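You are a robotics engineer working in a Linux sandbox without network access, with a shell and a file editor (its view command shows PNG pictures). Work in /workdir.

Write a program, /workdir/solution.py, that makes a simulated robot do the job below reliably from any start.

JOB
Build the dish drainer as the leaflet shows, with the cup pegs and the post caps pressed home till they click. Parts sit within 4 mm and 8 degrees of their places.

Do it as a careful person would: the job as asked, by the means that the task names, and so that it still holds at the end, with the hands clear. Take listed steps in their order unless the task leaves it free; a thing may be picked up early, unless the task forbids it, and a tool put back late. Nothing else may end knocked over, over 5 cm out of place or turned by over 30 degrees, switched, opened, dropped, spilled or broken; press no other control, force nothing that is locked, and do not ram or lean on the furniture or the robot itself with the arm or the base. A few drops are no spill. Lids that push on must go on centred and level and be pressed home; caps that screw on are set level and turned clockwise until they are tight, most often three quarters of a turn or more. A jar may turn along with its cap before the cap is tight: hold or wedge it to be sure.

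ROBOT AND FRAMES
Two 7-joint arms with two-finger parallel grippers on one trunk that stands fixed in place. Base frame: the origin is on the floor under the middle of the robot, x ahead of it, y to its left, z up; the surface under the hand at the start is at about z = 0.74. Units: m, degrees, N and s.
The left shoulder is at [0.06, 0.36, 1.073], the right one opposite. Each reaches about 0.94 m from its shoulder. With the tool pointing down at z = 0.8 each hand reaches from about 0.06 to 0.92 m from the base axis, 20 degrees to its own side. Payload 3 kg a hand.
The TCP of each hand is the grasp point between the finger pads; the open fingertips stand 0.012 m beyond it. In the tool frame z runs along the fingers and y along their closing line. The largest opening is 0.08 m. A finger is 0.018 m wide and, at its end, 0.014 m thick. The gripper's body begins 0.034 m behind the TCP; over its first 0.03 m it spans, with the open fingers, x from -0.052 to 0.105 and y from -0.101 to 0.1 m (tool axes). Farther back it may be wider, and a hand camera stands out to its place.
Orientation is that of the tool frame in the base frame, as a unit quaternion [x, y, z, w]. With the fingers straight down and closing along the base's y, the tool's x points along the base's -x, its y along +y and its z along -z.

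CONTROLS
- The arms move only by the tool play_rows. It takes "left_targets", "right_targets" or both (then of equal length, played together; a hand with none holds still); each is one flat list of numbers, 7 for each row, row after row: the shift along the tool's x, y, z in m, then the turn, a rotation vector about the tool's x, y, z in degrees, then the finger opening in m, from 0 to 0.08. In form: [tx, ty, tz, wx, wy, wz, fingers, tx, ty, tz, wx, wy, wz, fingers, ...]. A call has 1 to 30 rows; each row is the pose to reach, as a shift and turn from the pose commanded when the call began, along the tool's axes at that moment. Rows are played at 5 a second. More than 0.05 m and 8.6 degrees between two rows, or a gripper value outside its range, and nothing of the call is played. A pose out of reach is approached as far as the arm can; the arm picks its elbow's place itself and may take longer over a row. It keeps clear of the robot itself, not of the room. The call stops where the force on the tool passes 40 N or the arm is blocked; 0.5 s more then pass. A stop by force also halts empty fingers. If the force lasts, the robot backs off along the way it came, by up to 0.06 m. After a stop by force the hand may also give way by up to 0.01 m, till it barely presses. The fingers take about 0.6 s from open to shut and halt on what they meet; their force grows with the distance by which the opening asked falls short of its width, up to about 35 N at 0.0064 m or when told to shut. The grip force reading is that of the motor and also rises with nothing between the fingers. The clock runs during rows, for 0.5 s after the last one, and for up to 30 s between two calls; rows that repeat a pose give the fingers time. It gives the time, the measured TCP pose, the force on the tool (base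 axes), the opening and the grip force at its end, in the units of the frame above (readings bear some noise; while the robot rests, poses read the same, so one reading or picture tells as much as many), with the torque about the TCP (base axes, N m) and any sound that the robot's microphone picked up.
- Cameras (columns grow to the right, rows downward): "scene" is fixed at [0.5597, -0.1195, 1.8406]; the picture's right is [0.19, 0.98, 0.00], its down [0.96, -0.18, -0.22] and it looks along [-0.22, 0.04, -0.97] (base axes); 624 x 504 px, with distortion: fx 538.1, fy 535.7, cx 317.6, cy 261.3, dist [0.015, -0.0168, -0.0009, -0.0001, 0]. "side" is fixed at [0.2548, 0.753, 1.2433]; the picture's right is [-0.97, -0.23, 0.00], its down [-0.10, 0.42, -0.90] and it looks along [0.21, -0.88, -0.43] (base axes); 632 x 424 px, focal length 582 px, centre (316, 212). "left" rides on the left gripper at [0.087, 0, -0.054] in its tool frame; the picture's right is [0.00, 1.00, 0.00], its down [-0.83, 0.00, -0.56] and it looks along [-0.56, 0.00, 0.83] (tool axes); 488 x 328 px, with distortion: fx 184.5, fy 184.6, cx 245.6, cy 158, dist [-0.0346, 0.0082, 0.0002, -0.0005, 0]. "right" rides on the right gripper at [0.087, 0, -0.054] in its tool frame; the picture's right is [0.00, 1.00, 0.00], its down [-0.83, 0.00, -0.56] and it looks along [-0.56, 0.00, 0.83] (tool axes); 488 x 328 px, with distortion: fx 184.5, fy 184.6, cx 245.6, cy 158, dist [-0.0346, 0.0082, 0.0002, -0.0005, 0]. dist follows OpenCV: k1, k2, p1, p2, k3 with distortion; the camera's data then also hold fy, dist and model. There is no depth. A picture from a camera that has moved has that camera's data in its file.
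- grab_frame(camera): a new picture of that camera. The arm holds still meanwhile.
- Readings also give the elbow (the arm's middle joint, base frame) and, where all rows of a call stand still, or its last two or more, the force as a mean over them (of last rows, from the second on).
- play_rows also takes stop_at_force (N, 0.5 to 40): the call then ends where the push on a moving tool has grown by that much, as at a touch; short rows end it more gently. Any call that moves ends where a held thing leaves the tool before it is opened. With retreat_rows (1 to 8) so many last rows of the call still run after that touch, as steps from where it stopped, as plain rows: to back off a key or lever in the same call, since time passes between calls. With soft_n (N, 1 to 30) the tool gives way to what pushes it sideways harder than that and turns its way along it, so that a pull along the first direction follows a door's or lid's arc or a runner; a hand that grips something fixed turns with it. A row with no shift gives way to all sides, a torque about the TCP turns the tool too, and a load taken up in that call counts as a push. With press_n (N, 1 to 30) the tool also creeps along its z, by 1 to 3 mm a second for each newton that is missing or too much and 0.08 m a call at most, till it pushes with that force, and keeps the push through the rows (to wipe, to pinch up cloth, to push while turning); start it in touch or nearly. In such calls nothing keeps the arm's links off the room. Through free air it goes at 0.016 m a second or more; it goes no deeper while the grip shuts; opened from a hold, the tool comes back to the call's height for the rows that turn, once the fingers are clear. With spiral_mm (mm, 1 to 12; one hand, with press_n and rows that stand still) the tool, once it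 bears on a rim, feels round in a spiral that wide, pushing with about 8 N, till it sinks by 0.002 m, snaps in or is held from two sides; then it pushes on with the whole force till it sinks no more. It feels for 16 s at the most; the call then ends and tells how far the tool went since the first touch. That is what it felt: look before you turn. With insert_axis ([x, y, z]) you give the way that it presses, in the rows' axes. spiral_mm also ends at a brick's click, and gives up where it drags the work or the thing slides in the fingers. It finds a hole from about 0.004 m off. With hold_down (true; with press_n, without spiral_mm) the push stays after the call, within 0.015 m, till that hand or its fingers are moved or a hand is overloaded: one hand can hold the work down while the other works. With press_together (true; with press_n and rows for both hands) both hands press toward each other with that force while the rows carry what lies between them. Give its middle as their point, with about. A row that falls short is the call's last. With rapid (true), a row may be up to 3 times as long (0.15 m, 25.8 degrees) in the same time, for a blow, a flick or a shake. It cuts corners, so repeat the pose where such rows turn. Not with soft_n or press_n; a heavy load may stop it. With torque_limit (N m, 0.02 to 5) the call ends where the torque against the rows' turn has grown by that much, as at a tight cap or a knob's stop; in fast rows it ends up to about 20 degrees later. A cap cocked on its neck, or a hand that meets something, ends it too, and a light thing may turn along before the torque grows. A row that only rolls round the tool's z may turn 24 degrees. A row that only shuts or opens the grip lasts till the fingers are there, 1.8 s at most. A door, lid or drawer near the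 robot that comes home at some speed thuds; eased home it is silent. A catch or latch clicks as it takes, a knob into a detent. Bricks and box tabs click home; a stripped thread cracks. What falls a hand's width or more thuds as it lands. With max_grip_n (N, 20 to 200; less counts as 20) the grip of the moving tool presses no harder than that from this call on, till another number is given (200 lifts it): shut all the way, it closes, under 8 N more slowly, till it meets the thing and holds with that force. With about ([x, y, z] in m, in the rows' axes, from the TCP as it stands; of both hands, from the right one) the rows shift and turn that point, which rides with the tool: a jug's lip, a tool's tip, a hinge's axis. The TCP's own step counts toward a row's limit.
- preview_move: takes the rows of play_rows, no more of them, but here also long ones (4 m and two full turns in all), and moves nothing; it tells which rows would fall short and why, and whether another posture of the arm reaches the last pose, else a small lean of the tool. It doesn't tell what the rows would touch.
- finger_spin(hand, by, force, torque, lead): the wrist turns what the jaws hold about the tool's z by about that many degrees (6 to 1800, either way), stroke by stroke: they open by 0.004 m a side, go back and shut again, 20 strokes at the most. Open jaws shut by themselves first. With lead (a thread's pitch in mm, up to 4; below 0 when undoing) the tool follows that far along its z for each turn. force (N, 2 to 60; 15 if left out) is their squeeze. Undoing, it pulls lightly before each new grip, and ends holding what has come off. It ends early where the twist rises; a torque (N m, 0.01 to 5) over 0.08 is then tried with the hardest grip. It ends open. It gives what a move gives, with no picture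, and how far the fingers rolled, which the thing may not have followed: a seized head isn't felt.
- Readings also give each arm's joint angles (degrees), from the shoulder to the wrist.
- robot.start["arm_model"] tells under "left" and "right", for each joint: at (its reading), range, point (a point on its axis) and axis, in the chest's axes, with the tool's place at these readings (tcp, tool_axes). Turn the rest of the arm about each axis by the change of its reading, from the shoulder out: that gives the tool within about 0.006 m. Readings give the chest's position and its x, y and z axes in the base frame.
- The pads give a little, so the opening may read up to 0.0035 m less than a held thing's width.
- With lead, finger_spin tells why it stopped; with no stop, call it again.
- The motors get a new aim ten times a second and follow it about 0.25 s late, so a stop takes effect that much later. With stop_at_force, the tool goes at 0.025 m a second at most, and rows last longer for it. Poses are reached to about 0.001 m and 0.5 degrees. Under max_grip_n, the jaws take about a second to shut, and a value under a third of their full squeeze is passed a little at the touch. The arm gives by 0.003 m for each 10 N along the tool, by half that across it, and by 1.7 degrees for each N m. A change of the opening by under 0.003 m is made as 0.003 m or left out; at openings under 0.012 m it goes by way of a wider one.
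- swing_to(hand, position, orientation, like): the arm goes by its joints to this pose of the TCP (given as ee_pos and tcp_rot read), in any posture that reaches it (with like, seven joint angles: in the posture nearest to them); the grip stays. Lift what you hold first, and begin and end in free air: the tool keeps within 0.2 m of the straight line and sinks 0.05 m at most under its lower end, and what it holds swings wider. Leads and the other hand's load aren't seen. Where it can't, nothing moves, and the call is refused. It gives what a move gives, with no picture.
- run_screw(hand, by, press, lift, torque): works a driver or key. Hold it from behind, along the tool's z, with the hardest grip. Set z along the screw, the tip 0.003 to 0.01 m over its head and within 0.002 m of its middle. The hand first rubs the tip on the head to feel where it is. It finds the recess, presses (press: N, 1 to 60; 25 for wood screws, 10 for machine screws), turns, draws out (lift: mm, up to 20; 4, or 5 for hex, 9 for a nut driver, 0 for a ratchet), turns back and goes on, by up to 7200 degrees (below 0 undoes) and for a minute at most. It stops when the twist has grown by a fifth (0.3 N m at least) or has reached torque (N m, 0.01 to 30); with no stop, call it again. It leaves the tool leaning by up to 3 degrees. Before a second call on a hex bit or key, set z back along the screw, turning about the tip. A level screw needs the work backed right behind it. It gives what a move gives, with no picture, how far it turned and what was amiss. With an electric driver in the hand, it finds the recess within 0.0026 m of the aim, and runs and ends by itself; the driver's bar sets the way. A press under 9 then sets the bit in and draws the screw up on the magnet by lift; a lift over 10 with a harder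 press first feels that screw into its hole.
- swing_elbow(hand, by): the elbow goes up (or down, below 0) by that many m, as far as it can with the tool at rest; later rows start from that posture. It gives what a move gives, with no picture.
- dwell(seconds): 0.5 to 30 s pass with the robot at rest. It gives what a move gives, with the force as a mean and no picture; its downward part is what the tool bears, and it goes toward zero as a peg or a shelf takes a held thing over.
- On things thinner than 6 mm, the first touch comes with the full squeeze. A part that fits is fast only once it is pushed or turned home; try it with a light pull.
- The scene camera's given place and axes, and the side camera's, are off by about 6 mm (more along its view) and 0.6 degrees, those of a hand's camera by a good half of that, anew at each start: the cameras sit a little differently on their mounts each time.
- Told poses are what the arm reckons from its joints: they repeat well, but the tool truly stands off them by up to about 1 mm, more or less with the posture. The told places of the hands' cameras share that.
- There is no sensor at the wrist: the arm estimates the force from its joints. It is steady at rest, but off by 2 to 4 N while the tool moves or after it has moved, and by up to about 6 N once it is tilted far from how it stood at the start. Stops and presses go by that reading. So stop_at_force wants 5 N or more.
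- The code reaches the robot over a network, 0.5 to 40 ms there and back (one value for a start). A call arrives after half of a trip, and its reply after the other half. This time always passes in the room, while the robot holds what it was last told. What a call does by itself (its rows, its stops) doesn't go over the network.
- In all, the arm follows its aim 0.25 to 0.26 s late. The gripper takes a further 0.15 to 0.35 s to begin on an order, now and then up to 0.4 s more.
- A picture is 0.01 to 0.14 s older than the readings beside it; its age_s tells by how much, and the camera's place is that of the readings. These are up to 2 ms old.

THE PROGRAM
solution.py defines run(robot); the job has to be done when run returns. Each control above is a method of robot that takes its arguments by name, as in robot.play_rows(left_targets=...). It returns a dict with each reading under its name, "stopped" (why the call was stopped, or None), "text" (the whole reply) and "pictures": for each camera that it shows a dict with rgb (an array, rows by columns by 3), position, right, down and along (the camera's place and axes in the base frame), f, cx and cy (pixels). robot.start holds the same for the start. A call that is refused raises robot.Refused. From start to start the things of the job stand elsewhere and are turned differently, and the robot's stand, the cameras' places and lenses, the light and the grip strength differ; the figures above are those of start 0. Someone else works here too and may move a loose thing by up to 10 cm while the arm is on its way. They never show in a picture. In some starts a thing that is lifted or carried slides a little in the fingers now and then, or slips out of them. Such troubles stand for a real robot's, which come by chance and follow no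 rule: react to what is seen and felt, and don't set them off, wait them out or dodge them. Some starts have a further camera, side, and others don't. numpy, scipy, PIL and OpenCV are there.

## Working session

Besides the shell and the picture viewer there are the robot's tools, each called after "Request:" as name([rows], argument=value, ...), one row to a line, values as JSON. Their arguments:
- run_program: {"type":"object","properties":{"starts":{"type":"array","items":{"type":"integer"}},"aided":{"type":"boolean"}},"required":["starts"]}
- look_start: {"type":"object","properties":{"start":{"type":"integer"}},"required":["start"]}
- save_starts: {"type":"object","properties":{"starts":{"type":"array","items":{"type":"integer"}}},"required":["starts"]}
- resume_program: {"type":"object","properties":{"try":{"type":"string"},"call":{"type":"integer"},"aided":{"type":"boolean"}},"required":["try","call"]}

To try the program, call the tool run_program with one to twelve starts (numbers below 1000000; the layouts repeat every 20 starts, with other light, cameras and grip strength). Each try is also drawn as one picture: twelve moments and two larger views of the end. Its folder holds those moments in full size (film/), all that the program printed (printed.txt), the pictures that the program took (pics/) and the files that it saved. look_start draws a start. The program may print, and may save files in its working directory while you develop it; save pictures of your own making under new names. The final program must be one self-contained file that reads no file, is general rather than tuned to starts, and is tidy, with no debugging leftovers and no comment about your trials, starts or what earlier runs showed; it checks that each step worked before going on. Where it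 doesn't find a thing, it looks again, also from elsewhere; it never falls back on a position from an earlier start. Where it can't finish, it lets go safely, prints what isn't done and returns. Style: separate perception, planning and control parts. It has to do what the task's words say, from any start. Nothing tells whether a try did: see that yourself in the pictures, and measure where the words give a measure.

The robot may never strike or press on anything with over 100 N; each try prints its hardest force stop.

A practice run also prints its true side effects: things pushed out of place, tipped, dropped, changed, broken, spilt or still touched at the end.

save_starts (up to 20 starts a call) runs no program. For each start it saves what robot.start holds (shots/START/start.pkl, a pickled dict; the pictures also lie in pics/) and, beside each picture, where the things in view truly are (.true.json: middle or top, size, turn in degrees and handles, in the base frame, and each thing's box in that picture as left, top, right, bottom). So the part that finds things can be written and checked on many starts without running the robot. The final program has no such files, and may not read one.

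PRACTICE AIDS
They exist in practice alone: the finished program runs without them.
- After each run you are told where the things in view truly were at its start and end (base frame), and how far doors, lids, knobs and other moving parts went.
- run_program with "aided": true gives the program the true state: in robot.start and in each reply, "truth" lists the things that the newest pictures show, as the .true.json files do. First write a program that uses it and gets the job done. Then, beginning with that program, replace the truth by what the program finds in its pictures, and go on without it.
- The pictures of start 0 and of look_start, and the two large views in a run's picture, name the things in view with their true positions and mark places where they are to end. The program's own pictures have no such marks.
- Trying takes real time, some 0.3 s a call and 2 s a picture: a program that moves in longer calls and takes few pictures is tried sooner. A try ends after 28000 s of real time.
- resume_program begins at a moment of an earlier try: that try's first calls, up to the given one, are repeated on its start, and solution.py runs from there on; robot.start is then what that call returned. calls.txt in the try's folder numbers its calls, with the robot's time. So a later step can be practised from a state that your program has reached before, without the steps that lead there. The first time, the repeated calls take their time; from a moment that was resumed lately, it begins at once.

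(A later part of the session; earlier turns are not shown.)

View /workdir/pics/a.png

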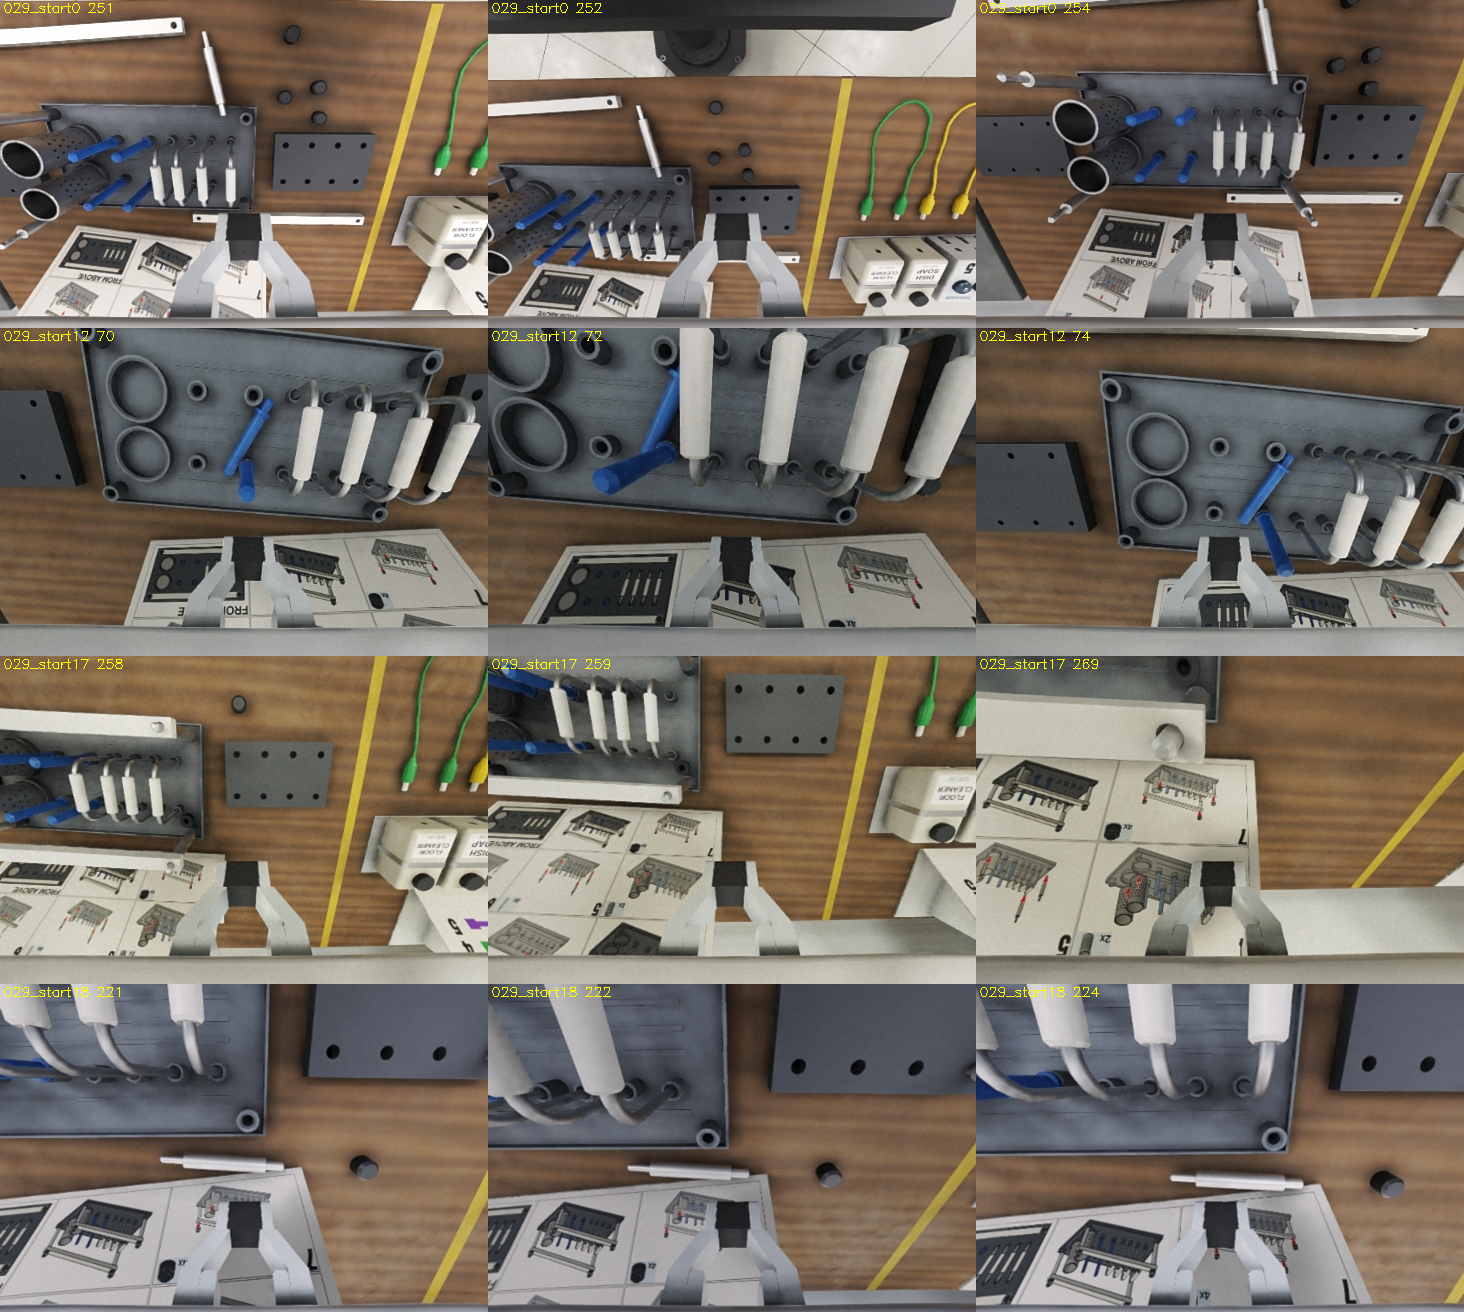

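```bash
cd /workdir/dev; wc -l p*.py; mkdir -p old8; cp p*.py old8/; cat p0_head.py p1_*.py
```

```text
    96 p0_head.py
   348 p1_models.py
   400 p2_perception.py
   283 p3_world.py
   587 p4_plan.py
   161 p5_control.py
   574 p6_job.py
    47 p7_debug.py
  2496 total
"""Build the dish drainer: hoops, pegs, pots, posts, rails and caps, in the leaflet's order.

Perception fits models of the parts to the edges in the hand cameras' pictures.
Planning chooses the arm and a grasp that clears everything around it.
Control moves the arms, with guarded contacts. The job ties the three together.
Units are metres and degrees; a pose is a 4 x 4 matrix.
"""
import copy
import itertools
from collections import namedtuple

import cv2
import numpy as np
from scipy.spatial import cKDTree
from scipy.spatial.transform import Rotation

# ---------------------------------------------------------------------------
# Geometry
# ---------------------------------------------------------------------------

MM = 0.001


def pose(x=0.0, y=0.0, z=0.0, yaw=0.0, pitch=0.0, roll=0.0):
    result = np.eye(4)
    result[:3, :3] = Rotation.from_euler("ZYX", [yaw, pitch, roll], degrees=True).as_matrix()
    result[:3, 3] = x, y, z
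    return result


def twist(vector):
    """The pose given by a shift and a rotation vector."""
    result = np.eye(4)
    result[:3, :3] = Rotation.from_rotvec(vector[3:], degrees=True).as_matrix()
    result[:3, 3] = vector[:3]
    return result


def difference(start, end):
    """The shift and rotation vector from start to end, in the axes of start."""
    step = inverse(start) @ end
    return np.r_[step[:3, 3], Rotation.from_matrix(step[:3, :3]).as_rotvec(degrees=True)]


def inverse(frame):
    return np.linalg.inv(frame)


def carry(frame, points):
    return np.asarray(points) @ frame[:3, :3].T + frame[:3, 3]


def shifted(frame, x=0.0, y=0.0, z=0.0):
    return pose(x, y, z) @ frame


def at_height(frame, z):
    return shifted(frame, z=z - frame[2, 3])


def heading(frame):
    return np.degrees(np.arctan2(frame[1, 0], frame[0, 0]))


def tilt(frame):
    return np.degrees(np.arccos(np.clip(frame[2, 2], -1, 1)))


def upright(frame):
    return pose(*frame[:3, 3], heading(frame))


def about(height, change):
    return pose(z=height) @ change @ pose(z=-height)


def wrap(angle, period=360.0):
    return (angle + period / 2) % period - period / 2


def apart(one, other):
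    """The level distance between two poses."""
    return np.linalg.norm(one[:2, 3] - other[:2, 3])


def unit(vectors):
    return vectors / np.maximum(np.linalg.norm(vectors, axis=-1, keepdims=True), 1e-12)


def spaced(low, high, step):
    return np.linspace(low, high, max(2, int(np.ceil((high - low) / step)) + 1))


def lattice(*lines):
    return np.array(list(itertools.product(*lines)))


# ---------------------------------------------------------------------------
# Models of the things, in mm, each with its origin under its middle
# ---------------------------------------------------------------------------

# What tells an edge's inner side from its outer one: weights on red, green and blue.
LIGHT, DARK, BLUE, GREY, BLACK, WHITE, ANY = range(7)
CUES = np.array([[1, 1, 1], [-1, -1, -1], [-2, 0, 2], [-3, 0, 4.5], [-3, 0, 1.2], [0, 0, 3], [0, 0, 0]]) / 3

Edges = namedtuple("Edges", "points along inward cue")
Contour = namedtuple("Contour", "solid cue lowest highest step", defaults=(-1, 1000, 2))
Wire = namedtuple("Wire", "line radius glossy")


def joined(groups):
    return Edges(*(np.concatenate(column) for column in zip(*groups)))


def chosen(edges, mask):
    return Edges(*(column[mask] for column in edges))


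def circle(radius, z, x=0.0, y=0.0, count=None):
    angles = np.linspace(0, 2 * np.pi, count or max(32, int(radius * 2)), endpoint=False)
    return np.c_[x + radius * np.cos(angles), y + radius * np.sin(angles), 0 * angles + z] * MM


def round_edge(radius, z, cue, x=0.0, y=0.0):
    points = circle(radius, z, x, y)
    inward = unit(points.mean(0) - points)
    return Edges(points, np.cross(inward, [0, 0, 1]), inward, np.full(len(points), cue))


def polygon_edge(corners, cue, step):
    """Evenly spaced edge points round a closed convex polygon."""
    sides = np.roll(corners, -1, 0) - corners
    lengths = np.linalg.norm(sides, axis=1)
    ends = np.cumsum(lengths)
    places = np.arange(step / 2, ends[-1], step)
    side = np.searchsorted(ends, places)
    along = unit(sides[side])
    points = corners[side] + along * (places - ends[side] + lengths[side])[:, None]
    inward = corners.mean(0) - points
    inward -= along * (inward * along).sum(1, keepdims=True)
    return Edges(points, along, unit(inward), np.full(len(points), cue))


def square_edge(length_x, length_y, z, cue):
    corners = np.array([[i * length_x / 2, j * length_y / 2, z]
                        for i, j in ((1, 1), (-1, 1), (-1, -1), (1, -1))])
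    return polygon_edge(corners * MM, cue, 5 * MM)


def turned(*profile, x=0.0, y=0.0):
    """Surface points of a convex body of revolution, from (radius, height) pairs."""
    rings = []
    for (r0, z0), (r1, z1) in zip(profile, profile[1:]):
        for z in spaced(z0, z1, 6):
            rings.append(circle(np.interp(z, [z0, z1], [r0, r1]), z, x, y, 32))
    return np.concatenate(rings)


def block(length_x, length_y, height):
    """Points on the top of a box and round its foot."""
    top = [[x, y, height] for x in spaced(-length_x / 2, length_x / 2, 6)
           for y in spaced(-length_y / 2, length_y / 2, 6)]
    return np.r_[np.array(top) * MM, square_edge(length_x, length_y, 0, ANY).points]


def highest(points):
    """The highest of these points over each small patch of ground."""
    points = points[np.argsort(-points[:, 2])]
    return points[np.unique(np.round(points[:, :2] / (2 * MM)), axis=0, return_index=True)[1]]


def silhouette(solid, eye):
    """The points of a convex solid that make its outline as seen from the eye, in order."""
    rays = solid - eye
    ahead = unit(rays.mean(0))
    across = np.linalg.svd(ahead[None])[2][1:]
    flat = rays @ across.T / np.maximum(rays @ ahead, MM)[:, None]
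    return solid[cv2.convexHull(flat.astype(np.float32), returnPoints=False).ravel()]


def wire_edges(wire, eye):
    """The two flanks of a bent wire; of a glossy one, only the middle shows where it lies across the view."""
    along = unit(np.gradient(wire.line, axis=0))
    across = np.cross(along, unit(wire.line - eye))
    shines = (np.linalg.norm(across, axis=1) > 0.8) & wire.glossy
    radius = wire.radius * np.where(shines, 0.75, 1)[:, None]
    return joined([Edges(wire.line + side * radius, along, -side, np.where(shines, WHITE, ANY))
                   for side in (unit(across), -unit(across))])


def within(outline, eye, points):
    sides = (points - eye) @ np.cross(outline - eye, np.roll(outline, -1, 0) - eye).T
    return (sides > 0).all(1) | (sides < 0).all(1)


class Shape:
    """Convex solids, for clearance and occlusion, and the edges that a camera sees of them.

    Layers run from the top down, and a contour hides what lies behind it in later layers.
    A flat layer shows from above, or from below if it lies on the underside.
    The mark is a flat outline, as seen from above, by which the thing is searched for.
    """

    def __init__(self, name, solids, layers, mark=None, symmetry=0):
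        self.name, self.solids, self.layers, self.mark, self.symmetry = name, solids, layers, mark, symmetry
        self.points = np.concatenate(solids)
        self.tops = highest(self.points)
        self.box = np.array([[self.points.min(0), self.points.max(0)]])
        self.height, self.floor = self.tops[:, 2].max(), -1.0

    def sunk(self, depth):
        """The same shape, with its feet hidden in their holes."""
        shape = copy.copy(self)
        shape.floor = depth
        return shape

    def edges(self, eye):
        groups, screens = [], []
        for layer in self.layers:
            edges, own = layer, []
            if isinstance(layer, Contour):
                own = [silhouette(layer.solid, eye)]
                edges = polygon_edge(own[0], layer.cue, layer.step * MM)
                heights = edges.points[:, 2] / MM
                edges = chosen(edges, (heights >= layer.lowest) & (heights <= layer.highest))
            elif isinstance(layer, Wire):
                edges = wire_edges(layer, eye)
            elif not np.ptp(layer.points[:, 2]) and (eye[2] - layer.points[0, 2]) * (layer.points[0, 2] - MM) < 0:
                continue
            for screen in screens:
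                edges = chosen(edges, ~within(screen, eye, edges.points))
            groups.append(chosen(edges, edges.points[:, 2] > self.floor))
            screens += own
        return joined(groups)


def places(xs, ys, z):
    return [pose(x * MM, y * MM, z * MM) for y in ys for x in xs]


def base_shape():
    sockets = ([(x, y, 28.2, 7.3, 5.2) for x in (-42, 42) for y in (38, 72, 106, 140)]
               + [(x, y, 25.4, 9.7, 7.1) for x in (-38, 38) for y in (-62, -4)]
               + [(x, y, 30.0, 9.9, 7.0) for x in (-82, 82) for y in (-165, 165)]
               + [(x, -126, 20.5, 32.2, 27.6) for x in (-34, 34)])
    lines = [square_edge(200, 364, 16, GREY), square_edge(196, 360, 16, DARK)]
    for x, y, z, outer, inner in sockets:
        lines += [round_edge(outer, z, LIGHT, x, y), round_edge(inner, z, DARK, x, y)]
    solids = [np.r_[block(196, 360, 10), lines[0].points, lines[1].points]]
    solids += [turned((outer, 10), (outer, z), x=x, y=y) for x, y, z, outer, _ in sockets]
    return Shape("base", solids, lines, mark=lines[0], symmetry=360)


def hoop_wires(heights, angles, glossy):
    """A hoop's two legs, with points at these heights and at these angles along their bends."""
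    line = [(42, 0, z) for z in heights] + [(24 + 18 * np.cos(a), 0, 69.5 + 18 * np.sin(a)) for a in np.radians(angles)]
    return [Wire(np.array(line) * (side, MM, MM), 3 * MM, glossy) for side in (-MM, MM)]


def hoop_shape():
    sleeve = carry(pose(z=87.5 * MM, pitch=90), turned((4.9, -25.3), (6.5, -23.7), (6.5, 23.7), (4.9, 25.3)))
    legs = [turned((2.2, 0), (3, 1), (3, 70), x=x) for x in (-42, 42)]
    bends = [np.r_[circle(3, 70, 42 * side), circle(3, 84, 36 * side), circle(3, 90, 27 * side)]
             for side in (-1, 1)]
    layers = [Contour(sleeve, LIGHT, step=1.5)] + hoop_wires(spaced(2, 66, 4), spaced(0, 75, 15), True)
    return Shape("plate hoop", [sleeve] + legs + bends, layers, symmetry=180)


def peg_shape():
    stem, collar = turned((6.5, 18), (6.5, 92.4), (3.6, 96)), turned((8.7, 16.5), (8.7, 17.6))
    foot = turned((3, 0), (4, 1.5), (4, 16))
    return Shape("cup peg", [stem, collar, foot],
                 [Contour(stem, BLUE, 26), Contour(collar, BLUE), Contour(foot, BLUE, -1, 14)])


def post_shape():
    shaft, pin = turned((7.9, 19), (7.9, 104)), turned((3.6, 104), (3.6, 128), (2.2, 130))
    foot = turned((3, 0), (4, 1.5), (4, 19))
    layers = [Contour(pin, ANY, 112, step=1), round_edge(7.9, 104, LIGHT), Contour(shaft, ANY, 0, 98, 3),
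              Contour(foot, ANY, -1, 14)]
    return Shape("corner post", [shaft, pin, foot], layers)


def pot_shape():
    wall = turned((27, 0), (27, 100))
    rim = [round_edge(26.9, 100, LIGHT), round_edge(24, 100, DARK)]
    return Shape("cutlery pot", [wall], rim + [Contour(wall, ANY, -1, 90, 4)], mark=joined(rim))


def rail_shape():
    bar = block(19, 354, 14)
    holes = [round_edge(4.8, z, DARK, y=y) for y in (-165, 165) for z in (0, 14)]
    return Shape("side rail", [bar], holes + [Contour(bar, LIGHT, step=5)],
                 mark=square_edge(19, 354, 14, LIGHT), symmetry=180)


def cap_shape():
    body = turned((11.5, 0), (11.5, 15.5), (8.7, 18))
    layers = [round_edge(5.3, 0, DARK), Contour(body, BLACK, step=1.5)]
    return Shape("post cap", [body], layers, mark=round_edge(12.5, 10, BLACK))


def rack_shape():
    plate = block(110, 176, 18)
    return Shape("rack", [plate], [Contour(plate, GREY, step=2)], square_edge(110, 176, 18, GREY), 180)


def leaflet_shape():
    """The card that is propped up behind the base, with its origin in the middle of its lower edge."""
    lean = pose(pitch=-62)
    face = carry(lean, lattice(spaced(0, 0.307, 0.008), spaced(-0.212, 0.212, 0.008), [0]))
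    outline = polygon_edge(carry(lean, lattice((0, 0.307), (-0.212, 0.212), [0])[[0, 1, 3, 2]]), WHITE, 0.006)
    foot = chosen(outline, outline.points[:, 2] < MM)
    return Shape("leaflet", [face], [outline], foot._replace(inward=0 * foot.inward + (1, 0, 0)), 360)


def stocked_rack(*kinds):
    """A rack with its parts in it, to be recognised as a whole."""
    layers = []
    for kind in kinds:
        for place, layer in itertools.product(IN_RACK[kind], kind.layers):
            if isinstance(layer, Wire):
                layers.append(layer._replace(line=carry(place, layer.line[4::2])))
            elif isinstance(layer, Contour) and layer.highest > 18:
                layers.append(layer._replace(solid=carry(place, layer.solid), lowest=max(layer.lowest, 18), step=4))
    return Shape("stocked rack", RACK.solids, layers + RACK.layers, RACK.mark, 360)


BASE, RACK, LEAFLET = base_shape(), rack_shape(), leaflet_shape()
HOOP, PEG, POT, POST, RAIL, CAP = (hoop_shape(), peg_shape(), pot_shape(), post_shape(),
                                   rail_shape(), cap_shape())

# Where the parts stand in their racks, and where the leaflet wants them on the base.
RACK_ROW = (-69, -23, 23, 69)
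IN_RACK = {HOOP: places([0], RACK_ROW, 4), PEG: places([-35], RACK_ROW, 4),
           POST: places([35], RACK_ROW, 4)}
ON_BASE = {HOOP: places([0], (140, 106, 72, 38), 10), PEG: places((38, -38), (-4, -62), 10.7),
           POT: places((34, -34), [-126], 10), POST: places((82, -82), (-165, 165), 11),
           RAIL: places((82, -82), [0], 115), CAP: places((82, -82), (-165, 165), 129)}

# How a part is held and fitted.
#   height, width, yaw: the TCP's height over its foot, its width there, and the tool's yaw on it
#   swing, slide: how far the hand's camera can follow it, should it swing or slide down between the pads
#   entry: how deep it goes into or over its seat
#   margin: how high the hand may end with the part yet seated; None where only a click tells
Handling = namedtuple("Handling", "height width yaw swing slide entry margin")
HANDLING = {HOOP: Handling(0.084, 0.013, 0, 15, 0, 0.018, 0.013),
            PEG: Handling(0.079, 0.013, 0, 0, 0, 0.015, None),
            POT: Handling(0.083, 0.054, 0, 0, 0.024, 0.011, 0.005),
            POST: Handling(0.101, 0.016, 0, 0, 0, 0.019, 0.014),
            RAIL: Handling(0.0145, 0.019, 90, 6, 0.01, 0.026, 0.005),
            CAP: Handling(0.0145, 0.023, 0, 0, 0, 0.012, None)}


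def restyled(shape, *layers):
    """The same part with other edges."""
    return Shape(shape.name, shape.solids, layers, symmetry=shape.symmetry)


def pot_ends():
    arcs = []
    for z, way in ((0, 1), (100, -1)):
        ring = round_edge(27, z, WHITE)
        arcs.append(chosen(ring._replace(inward=0 * ring.inward + (0, 0, way)), ring.points[:, 0] < -0.012))
    return joined(arcs)


# A hoop from close by, and metal parts as they mirror the light when they lie with their -x side up.
HELD_HOOP = restyled(HOOP, Contour(HOOP.solids[0], LIGHT, step=30),
                     *hoop_wires((2, 14, 26, 36, 45, 53, 60, 65), spaced(0, 60, 4), False))
SLEEVE = restyled(HOOP, Contour(HOOP.solids[0], WHITE, step=1.5))
LYING_POST = restyled(POST, Contour(POST.solids[0], WHITE, step=3), Contour(POST.solids[1], WHITE, 106, step=1),
                      Contour(POST.solids[2], WHITE, -1, 17, 1))
LYING_POT = restyled(POT, pot_ends(), Contour(turned((25.5, 0), (25.5, 100)), WHITE, 4, 96, 5))

# A cap on something as dark as itself.
DIM_CAP = restyled(CAP, round_edge(5.3, 0, DARK), round_edge(8.7, 18, ANY), Contour(CAP.solids[0], ANY, step=1.5))

# How a fallen part is sought: by a level outline (the mark) of a stretch of its body (the core).
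#   spine: that stretch's middle on the part, with x along it
#   turns, tilts, slide, spins, rise: how the spine may differ from the mark that was found
Sign = namedtuple("Sign", "model mark core spine turns tilts slide spins rise",
                  defaults=([0], [0], 0.002, [0], 0.0025))
EITHER_WAY, SLANTS = (-4, 0, 4, 176, 180, 184), spaced(-56, 56, 7)
SIGNS = {
    HOOP: [Sign(HOOP, square_edge(48, 13, 0, WHITE), SLEEVE, pose(z=0.0875), (-5, 0, 5), SLANTS, 0.012,
                range(0, 360, 4))],
    PEG: [Sign(PEG, square_edge(70, 13, 0, BLUE), PEG, pose(z=0.056, pitch=-90), EITHER_WAY, SLANTS, 0.02)],
    POST: [Sign(LYING_POST, square_edge(84, 15, 0, WHITE), LYING_POST, pose(z=0.062, pitch=-90), EITHER_WAY,
                SLANTS, 0.03)],
    POT: [Sign(LYING_POT, square_edge(100, 46, 0, WHITE), LYING_POT, pose(-0.015, 0, 0.05, pitch=-90),
               (-8, -4, 0, 4, 8), SLANTS, 0.006, [0], 0.015),
          Sign(POT, round_edge(27, 0, WHITE), POT, pose(z=0.1)),
          Sign(POT, round_edge(27, 0, WHITE), POT, pose(roll=180))],
    RAIL: [Sign(RAIL, square_edge(354, 17, 0, WHITE), RAIL, pose(z=0.007, yaw=90), (-1.5, 0, 1.5), SLANTS / 3, 0.03,
                range(-75, 91, 15))],
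    CAP: [Sign(model, round_edge(12, 0, BLACK), model, pose(z=0.009, pitch=-90), range(0, 360, 20),
               (-90, -20, 0, 20, 90), 0.007, [0], 0.005) for model in (CAP, DIM_CAP)]}

# Where a fallen part can be gripped: a frame with x along the handle. A flat handle is gripped along
# its y only. A grip on a spare handle leaves room for the other hand to take the part over.
Handle = namedtuple("Handle", "frame width spare flat", defaults=(False, False))


def rod(heights, width, x=0):
    return [Handle(pose(x * MM, 0, z * MM, pitch=-90), width * MM, 12 < z <= 42) for z in heights]


HANDLES = {HOOP: rod((14, 28, 42, 56), 6, -42) + rod((14, 28, 42, 56), 6, 42) + [Handle(pose(z=0.0875), 0.013)],
           PEG: rod([3], 8) + rod((30, 38, 55, 72, 91), 13),
           POST: rod([5], 8) + rod((29, 42, 60, 78, 95), 16) + rod([120], 7.2),
           POT: rod((14, 28, 40, 55, 70, 85), 54),
           RAIL: [Handle(pose(0, y * MM, 7 * MM, 90, 0, roll), width * MM, abs(y) > 120, True)
                  for y in (-125, -60, 0, 60, 125) for roll, width in ((0, 19), (90, 14))],
           CAP: rod([9], 23)}
ORDER = (HOOP, PEG, POT, POST, RAIL, CAP)
TABLE = 0.74

# The tool pointing down, and its camera's nominal place on it.
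DOWN = pose(pitch=180)
CAMERA = pose(0.0866, 0, -0.0538, pitch=-34.23) @ pose(yaw=90)


# The hand as boxes (lowest and highest corner) in the tool frame: body, bracket, camera and wrist.
HAND = np.array([[(-34, -103, -130), (34, 103, -34)], [(-52, -40, -130), (0, 40, -34)],
                 [(0, -26, -110), (106, 26, -34)], [(-60, -60, -300), (60, 60, -110)]]) * MM


def finger_boxes(opening):
    half = opening / 2 / MM
    boxes = []
    for width, inner, outer, low, high in ((9, 0, 14.5, -7, 12), (9, 1, 17, -11, -7), (9, 2, 20, -16, -11),
                                           (11, 7, 23, -21, -16), (11, 7, 26, -34, -21)):
        boxes += [[(-width, half + inner, low), (width, half + outer, high)],
                  [(-width, -half - outer, low), (width, -half - inner, high)]]
    return np.array(boxes) * MM


def hand_shape(opening, step):
    boxes = np.r_[HAND, finger_boxes(opening)]
    return Shape("hand", [lattice(*(spaced(*ends, step) for ends in box.T)) for box in boxes], [])


HAND_POINTS = hand_shape(0.04, 0.025).points
```

```bash
cd /workdir/dev; cat p2_*.py
```

```text
# ---------------------------------------------------------------------------
# Perception
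# ---------------------------------------------------------------------------

Fit = namedtuple("Fit", "pose support count")

# How far a thing may be off a guess: its shift in m and its turn in degrees.
FLAT = np.array([0.02, 0.02, 1e-5, 1e-3, 1e-3, 10.0])
ROUND = np.array([0.02, 0.02, 1e-5, 1e-3, 1e-3, 1e-3])
LOOSE = np.array([0.02, 0.02, 0.006, 0.7, 0.7, 5.0])
SEATED = np.array([0.001, 0.001, 0.0005, 2.0, 2.0, 1.0])
GAMMA = 2.2
TABLE_AREA = (0.14, 0.96, -0.82, 0.58)
CELL = 0.01
LYING_HEIGHTS, PERCHED_HEIGHTS = spaced(0.005, 0.04, 0.004), spaced(0.047, 0.14, 0.008)


class View:
    """A picture with its camera. Its own fingers, at this opening, and the links of the arms hide some of it."""

    def __init__(self, picture, mount=np.eye(4), opening=None, links=()):
        axes = np.column_stack([picture["right"], picture["down"], picture["along"]])
        self.told = np.eye(4)
        self.told[:3, :3] = Rotation.from_matrix(axes).as_matrix()
        self.told[:3, 3] = picture["position"]
        self.rgb = picture["rgb"].astype(np.float32)
        self.light = (self.rgb / 255) ** GAMMA
        self.size = np.array(self.rgb.shape[1::-1])
        self.focal = np.array([picture["f"], picture.get("fy", picture["f"])])
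        self.centre = np.array([picture["cx"], picture["cy"]])
        self.distortion = picture.get("dist", np.zeros(5))
        self.opening, self.links = opening, links
        self.remount(mount)

    def remount(self, mount):
        self.frame = self.told @ mount
        self.eye = self.frame[:3, 3]
        self.free = np.zeros(self.rgb.shape[:2], np.uint8)
        self.free[4:-4, 4:-4] = 1
        for link in self.links:
            self.paint(self.free, link, 0)
        if self.opening is not None:
            palm = np.array([[-0.02, -0.1, -0.04], [0.019, 0.1, -0.034]])
            for box in [*finger_boxes(self.opening), palm]:
                self.paint(self.free, carry(self.tool, list(itertools.product(*box.T))), 0)

    @property
    def tool(self):
        return self.told @ inverse(CAMERA)

    def project(self, points, frame=None):
        frame = self.frame if frame is None else frame
        local = (points - frame[:3, 3]) @ frame[:3, :3]
        flat = np.clip(local[..., :2] / np.maximum(local[..., 2:], 1e-4), -3, 3)
        x, y = flat[..., 0], flat[..., 1]
        k1, k2, p1, p2, k3 = self.distortion
        r2 = np.minimum(x * x + y * y, 4)
        gain = 1 + r2 * (k1 + r2 * (k2 + r2 * k3))
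        bent = np.stack([x * gain + 2 * p1 * x * y + p2 * (r2 + 2 * x * x),
                         y * gain + p1 * (r2 + 2 * y * y) + 2 * p2 * x * y], -1)
        return bent * self.focal + self.centre

    def depth(self, points):
        return (points - self.eye) @ self.frame[:3, 2]

    def merit(self, points):
        """How well it shows the ground at these points: pixels to a mm, less for a slanting look."""
        rays = self.eye - points
        distance = np.linalg.norm(rays, axis=-1)
        return self.focal[0] * MM / distance * (rays[..., 2] / distance) ** 3

    def paint(self, image, solid, value):
        """Fill the outline of a convex solid, with a small margin."""
        solid = solid[self.depth(solid) > 0.005]
        if len(solid):
            hull = cv2.convexHull(np.round(self.project(solid)).astype(np.int32))
            cv2.fillConvexPoly(image, hull, value)
            cv2.polylines(image, [hull], True, value, 3)

    def cover(self, solids):
        """For each pixel, the depth of the nearest of these solids."""
        nearest = np.where(self.free, np.inf, -np.inf).astype(np.float32)
        for solid in solids:
            layer = np.full(nearest.shape, np.inf, np.float32)
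            self.paint(layer, solid, float(self.depth(solid).min()))
            np.minimum(nearest, layer, out=nearest)
        return nearest

    def sees(self, points, cover):
        pixels = np.clip(np.round(self.project(points)), 0, self.size - 1).astype(int)
        depth = self.depth(points)
        return (depth > 0.02) & (cover[pixels[:, 1], pixels[:, 0]] > depth - 0.01)

    def sample(self, pixels, image=None):
        image = self.rgb if image is None else image
        return cv2.remap(image, pixels.astype(np.float32), None, cv2.INTER_CUBIC)

    def visible_edges(self, shape, place, cover):
        """The model's edge points in view, with their pixels and inward normals in the picture."""
        edges = shape.edges(carry(inverse(place), self.eye))
        edges = chosen(edges, self.sees(carry(place, edges.points), cover))
        pixels = self.project(carry(place, edges.points))
        along = self.project(carry(place, edges.points + edges.along * 1e-4)) - pixels
        inward = self.project(carry(place, edges.points + edges.inward * 1e-4)) - pixels
        normals = unit(along[:, ::-1] * [1, -1])
        return edges, pixels, normals * np.where((normals * inward).sum(1, keepdims=True) < 0, -1, 1)


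def contrast(inner, outer, cue):
    """How strongly the colours on the two sides speak for an edge of this kind."""
    step = inner - outer
    signed = np.einsum("n...c,nc->n...", step, CUES[cue])
    unsigned = np.sqrt((step ** 2).mean(-1))
    is_any = (cue == ANY).reshape(-1, *[1] * (signed.ndim - 1))
    return np.where(is_any, unsigned, signed)


def trace(view, pixels, normals, cue, reach):
    """Along each normal: the offset of the best edge in pixels, and whether it is a clear one."""
    steps = np.arange(-reach - 1, reach + 1.01, 0.25)
    light = view.sample(pixels[:, None] + steps[:, None] * normals[:, None], view.light)
    level = np.maximum(light.mean((1, 2)), 1e-4)
    response = contrast(light[:, 6:], light[:, :-6], cue) / (GAMMA * level[:, None])
    steps = steps[3:-3]
    peaks = np.zeros(response.shape, bool)
    peaks[:, 1:-1] = (response[:, 1:-1] >= response[:, :-2]) & (response[:, 1:-1] > response[:, 2:])
    ranked = np.where(peaks, response * np.exp(-0.5 * (steps / reach) ** 2), -np.inf)
    best, rows = np.clip(ranked.argmax(1), 1, len(steps) - 2), np.arange(len(pixels))
    before, peak, after = (response[rows, best + k] for k in (-1, 0, 1))
    offsets = steps[best] + 0.125 * (before - after) / np.minimum(before - 2 * peak + after, -1e-9)
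    clear = peaks[rows, best] & (peak > 0.03 + 0.01 / level ** (1 / GAMMA))
    return np.where(clear, offsets, 0.0), clear


def adjust(residuals, values, spread):
    """One robust Gauss-Newton step on pixel residuals, with a prior that draws the values to zero."""
    now = residuals(values)
    slopes = np.stack([residuals(values + step) - now for step in np.diag(spread) * 1e-3], 1) * 1e3
    change = np.zeros(len(values))
    for scale in (2.0, 1.0, 0.5, 0.4, 0.4):
        weights = 4 / (1 + ((now + slopes @ change) / scale) ** 2)
        normal = slopes.T @ (slopes * weights[:, None]) + np.eye(len(values))
        change = -np.linalg.solve(normal, slopes.T @ (weights * now) + values / spread)
    return values + change * spread


def match(view, shape, place, cover, reach):
    """Model points, their normals, the edge pixels found for them, and the count of points tried."""
    edges, pixels, normals = view.visible_edges(shape, place, cover)
    if not len(pixels):
        return edges.points, normals, pixels, 0
    offsets, clear = trace(view, pixels, normals, edges.cue, reach)
    found = pixels + offsets[:, None] * normals
    return edges.points[clear], normals[clear], found[clear], len(pixels)


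def freed(shape):
    """The spread for a standing thing whose height is measured too."""
    return (FLAT if shape.symmetry else ROUND) + (0, 0, 0.001, 0, 0, 0)


def nudges(turns=(0,), heights=(0,)):
    return [pose(z=height, yaw=turn) for turn in turns for height in heights]


def leanings(shape):
    """The ways in which a part may lean in its holes."""
    return [pose(roll=lean) for lean in ((0, -2.5, 2.5, -5, 5) if shape is HOOP else (0,))]


def scan(views, covers, shape, guesses, shifts=np.zeros((1, 3))):
    """The guess, and its shift along its own axes, that puts the most contrast on the model's edges."""
    best_score, best = -np.inf, guesses[0]
    for place in guesses:
        total, count = np.zeros(len(shifts)), 10
        for view, cover in zip(views, covers):
            edges, _, normals = view.visible_edges(shape, place, cover)
            if len(normals):
                keep = slice(None, None, 1 + len(normals) * len(views) // 200)
                edges, normals = chosen(edges, keep), normals[keep, None]
                pixels = view.project(carry(place, edges.points[:, None] + shifts))
                inner, outer = view.sample(pixels + 0.8 * normals), view.sample(pixels - 0.8 * normals)
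                strength = contrast(inner, outer, edges.cue) / (20 + (inner + outer).mean(-1) / 2)
                total, count = total + np.tanh(3 * strength).sum(0), count + len(normals)
        if total.max() / count > best_score:
            best_score, best = total.max() / count, place @ pose(*shifts[total.argmax()])
    return best


def fit(views, shape, guess, spread=None, solids=(), radius=0.0, variants=None, pivot=0.0):
    """Refine a pose on the pictures' edges. Support is the share of visible edge that agrees.

    The search takes in level shifts up to the radius and the given variants of the guess.
    The thing turns about the point that lies at the pivot's height.
    """
    if not views:
        return Fit(guess, 0.0, 0)
    if spread is None:
        spread = FLAT if shape.symmetry else ROUND
    solids = [solid for solid in solids if solid[:, 2].max() > guess[2, 3] + 0.02]
    covers = [view.cover(solids) for view in views]
    if radius or variants:
        pixel = np.linalg.norm(guess[:3, 3] - views[0].eye) / views[0].focal[0]
        line = np.unique(spaced(-radius, radius, np.clip(0.7 * pixel, 0.0006, 0.002)))
        shifts = lattice(line, line, [0])
        shifts = shifts[np.linalg.norm(shifts, axis=1) <= radius]
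        guess = scan(views[:1], covers, shape, [guess @ variant for variant in variants or nudges()], shifts)

    def place(trial):
        return guess @ about(pivot, twist(trial))

    def residuals(trial):
        return np.concatenate([((view.project(carry(place(trial), points)) - found) * normals).sum(1)
                               for view, (points, normals, found, _) in zip(views, matches)])

    values = np.zeros(6)
    for reach in (2.5, 1.5, 1.25, 1.25):
        matches = [match(view, shape, place(values), cover, reach) for view, cover in zip(views, covers)]
        values = adjust(residuals, values, spread)
    tried = sum(entry[3] for entry in matches)
    return Fit(place(values), (np.abs(residuals(values)) < 0.8).sum() / max(tried, 1), tried)


def fit_held(view, shape, held, least=-0.003, most=0.0):
    """A held part's pose in the tool frame, if it has swung between the pads or slid down this far."""
    handling = HANDLING[shape]
    swings = sorted(np.unique(spaced(-handling.swing, handling.swing, 1.2)), key=abs)
    slides = spaced(least, most, 0.0015) if most else [0]
    variants = [about(handling.height, pose(z=-slide, roll=swing)) for slide in slides for swing in swings]
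    spread = np.array([1e-4, 3e-4, 0.002 if most else 1e-4, 1.2 if handling.swing else 0.01, 0.01, 0.01])
    # A hoop's leg is faint beside what lies behind it, so each of its swings is fitted by itself.
    model, groups = (HELD_HOOP, [[variant] for variant in variants]) if shape is HOOP else (shape, [variants])
    found = max((fit([view], model, view.tool @ held, spread, variants=group, pivot=handling.height)
                 for group in groups), key=lambda each: each.support)
    return found._replace(pose=inverse(view.tool) @ found.pose)


def table_grid(step, z, area=TABLE_AREA):
    x0, x1, y0, y1 = area
    return np.stack(np.broadcast_arrays(np.arange(x0, x1, step)[:, None], np.arange(y0, y1, step), z), -1)


def cells(points, step=CELL):
    """The indices of these points in the table's grid."""
    first, last = np.array(TABLE_AREA[::2]), np.array(TABLE_AREA[1::2]) - step
    return tuple(np.round((np.clip(points[:, :2], first, last) - first) / step).astype(int).T)


def slope_map(views, masks, grid, cue):
    """Which way, and how clearly, the cue rises at the points of a level grid."""
    slopes, weights = 0, 1e-5
    for view, mask in zip(views, masks):
        pixels = view.project(grid)
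        valid = cv2.erode(view.sample(pixels, mask), np.ones((3, 3))) * (view.depth(grid) > 0.02)
        weight = valid * view.merit(grid) ** 2
        colours = cv2.GaussianBlur(view.sample(pixels), (0, 0), 0.6)
        slope = np.stack(np.gradient(colours @ CUES[cue]))
        slopes = slopes + slope * weight / (np.linalg.norm(slope, axis=0) + 2 + 0.04 * colours.mean(-1))
        weights = weights + weight
    return (slopes / weights).astype(np.float32)


def spot(views, mark, heights, most, area=TABLE_AREA, solids=()):
    """Level poses at which a mark shows, the clearest first; what the solids hide is left out."""
    radii = np.linalg.norm(mark.points[:, :2], axis=1)
    step = 0.004 if radii.max() > 0.1 else 0.002
    half, signs = int(radii.max() / step) + 2, np.where(mark.cue == mark.cue[0], 1, -1)[:, None]
    kernels = {}
    for turn in np.arange(-90, 90, max(2, 0.15 / radii.max())) if np.ptp(radii) > 0.005 else [0]:
        taps = np.round(carry(pose(yaw=turn), mark.points)[:, :2] / step).astype(int) + half
        kernels[turn] = np.zeros((2 * half + 1, 2 * half + 1, 2), np.float32)
        np.add.at(kernels[turn], tuple(taps.T), (carry(pose(yaw=turn), mark.inward) * signs)[:, :2] / len(taps))
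    masks = [(view.cover(solids) == np.inf).astype(np.uint8) for view in views]
    ground = table_grid(step, TABLE, area)
    best, levels_and_turns = np.full(ground.shape[:2], -np.inf), np.zeros((*ground.shape[:2], 2))
    for height in heights:
        slopes = slope_map(views, masks, ground + (0, 0, height), mark.cue[0])
        for turn, kernel in kernels.items():
            score = sum(cv2.filter2D(slopes[k], -1, kernel[..., k], borderType=cv2.BORDER_CONSTANT) for k in (0, 1))
            levels_and_turns[score > best] = TABLE + height, turn
            np.maximum(best, score, out=best)
    rows, columns = np.nonzero((best > 0.15) & (best >= cv2.dilate(best, np.ones((9, 9)))))
    order = np.argsort(-best[rows, columns])[:most]
    if _LAST.get('v'): print(np.round(best[rows, columns][order], 2))  # DEBUG
    return [pose(*ground[i, j, :2], *levels_and_turns[i, j]) for i, j in zip(rows[order], columns[order])]


def spot_standing(views, shape, most):
    """Rough poses of a thing that stands on the table."""
    return [at_height(place, TABLE) for place in spot(views, shape.mark, [shape.mark.points[0, 2]], most)]


def fit_fallen(views, model, guess, solids):
    """Refine the pose of a part that may lie in any way."""
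    spread = np.array([0.003, 0.003, 0.003, 4, 4, 4 if model.symmetry else 1e-3])
    return fit(views, model, guess, spread, solids, pivot=model.height / 2)


def holes_near_foot(views, covers, place):
    """Whether a lying pot has been taken the wrong way round: its band of holes is nearer to the rim."""
    lead = 0
    for view, cover in zip(views, covers):
        for x, y, _ in circle(27, 0, count=72)[26:47]:
            lines = carry(place, [[(x, y, z) for z in spaced(low, low + 0.016, MM)] for low in (0.008, 0.076)])
            if view.sees(lines.reshape(-1, 3), cover).all():
                foot, rim = np.log(view.sample(view.project(lines)).mean(-1) + 10).std(1)
                lead += np.tanh(20 * (foot - rim))
    return lead > 0


def follow_sign(views, sign, mark, solids):
    """Fit a fallen part, starting from the pose at which its mark showed."""
    solids = [solid for solid in solids if solid[:, 2].max() > mark[2, 3] + 0.005]
    covers, spine = [view.cover(solids) for view in views], mark
    fine = np.array([-2.5, 0, 2.5]) * np.ptp(sign.tilts) / 112
    for model, angles, slide, rise in ((sign.core, (sign.turns, sign.tilts, [0]), sign.slide, sign.rise),
                                       (sign.core, (fine / 2, fine, [0]), 0.003, 0.0025),
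                                       (sign.model, ([0], [0], sign.spins), 0.001, 0.0025)):
        guesses = [spine @ pose(0, 0, 0, *turn) @ inverse(sign.spine) for turn in lattice(*angles)]
        shifts = lattice(spaced(-slide, slide, 0.002), (-0.5, 0, 0.5), spaced(-rise, rise, 0.0025)) * (1, rise, 1)
        spine = scan(views, covers, model, guesses, shifts @ sign.spine[:3, :3].T) @ sign.spine
    found = fit_fallen(views, sign.model, spine @ inverse(sign.spine), solids)
    if sign.model is LYING_POT and holes_near_foot(views, covers, found.pose):
        return found._replace(pose=found.pose @ about(POT.height / 2, pose(roll=180)))
    return found


def find_base(view, support=0.55):
    guesses = [guess @ pose(yaw=turn) for guess in spot_standing([view], BASE, 2) for turn in (0, 180)]
    variants = nudges((-1.5, 0, 1.5), (-0.008, 0, 0.008))
    fits = [fit([view], BASE, guess, LOOSE, (), 0.012, variants) for guess in guesses]
    best = max(fits, key=lambda found: found.support * found.count, default=None)
    return best.pose if best and best.support > support else None


def calibrate(views, base):
    """The camera's true seat on its hand and the base's pose, from several views; None if they disagree."""
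    spread = np.r_[[0.004] * 3, [0.5] * 3, 0.02, 0.02, 0.003, 1e-3, 1e-3, 10, [0.0003] * 3 * len(views)]
    values = np.zeros(len(spread))
    for radius, variants in ((0.014, nudges((-1, 0, 1), spaced(-0.012, 0.012, 0.006))), (0.004, nudges())):
        place = base @ twist(values[6:12])
        singles = [fit([view], BASE, place, LOOSE, (), radius, variants) for view in views]
        bar = max(0.4, 0.75 * max(single.support for single in singles))
        matches = [(view, *match(view, BASE, single.pose, view.cover(()), 1.25)[:3])
                   for view, single in zip(views, singles) if single.support > bar]
        if len(matches) < 3:
            return None

        def residuals(trial):
            mount, place = twist(trial[:6]), base @ twist(trial[6:12])
            return np.concatenate([
                ((view.project(carry(place, points) + slack, view.told @ mount) - found) * normals).sum(1)
                for (view, points, normals, found), slack in zip(matches, trial[12:].reshape(-1, 3))])

        for _ in range(4):
            values = adjust(residuals, values, spread)
        for view in views:
            view.remount(twist(values[:6]))
    if np.abs(values[12:]).max() > 0.0015:
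        return None
    return twist(values[:6]), base @ twist(values[6:12])


def wood_mask(view, base):
    """Which pixels show the table's wood: its hue is learnt round the base, and grey on the base."""
    logs = np.log(cv2.GaussianBlur(view.rgb, (0, 0), 1.0) + 6)
    hue = logs[..., 0] - logs[..., 2]
    cover, learnt = view.cover(()), []
    for ring in (square_edge(270, 420, 0, ANY), square_edge(140, 300, 8, ANY)):
        points = carry(base, ring.points)
        points = points[view.sees(points, cover)]
        if len(points) < 20:
            return None
        learnt.append(view.sample(view.project(points)[None], hue))
    wood, grey = np.percentile(learnt[0], 70), np.median(learnt[1])
    return cv2.medianBlur((hue > grey + 0.6 * (wood - grey)).astype(np.uint8), 3) * view.free


def map_table(views, base):
    """The table's outline, and how high something may stand on each cell of its grid.

    Space is empty wherever some camera sees wood through it.
    """
    masks = [(view, mask) for view in views if (mask := wood_mask(view, base)) is not None]
    heights = np.zeros(table_grid(CELL, 0).shape[:2])
    standing = np.ones(heights.shape, bool)
    for height in np.arange(0, 0.3, CELL):
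        grid = table_grid(CELL, TABLE + height)
        empty = np.any([(view.sample(view.project(grid), mask) > 0) & (view.depth(grid) > 0.02)
                        for view, mask in masks], 0)
        if height == 0:
            _, labels, sizes, _ = cv2.connectedComponentsWithStats(empty.astype(np.uint8), connectivity=4)
            top = labels == 1 + sizes[1:, cv2.CC_STAT_AREA].argmax()
            hull = cv2.convexHull(np.argwhere(top)[:, ::-1].astype(np.int32))
            inside = cv2.fillConvexPoly(np.zeros(heights.shape, np.uint8), hull, 1)
            standing &= cv2.erode(inside, np.ones((5, 5))) > 0
        standing &= ~empty
        heights[standing] = height + CELL
    return inside > 0, heights
```

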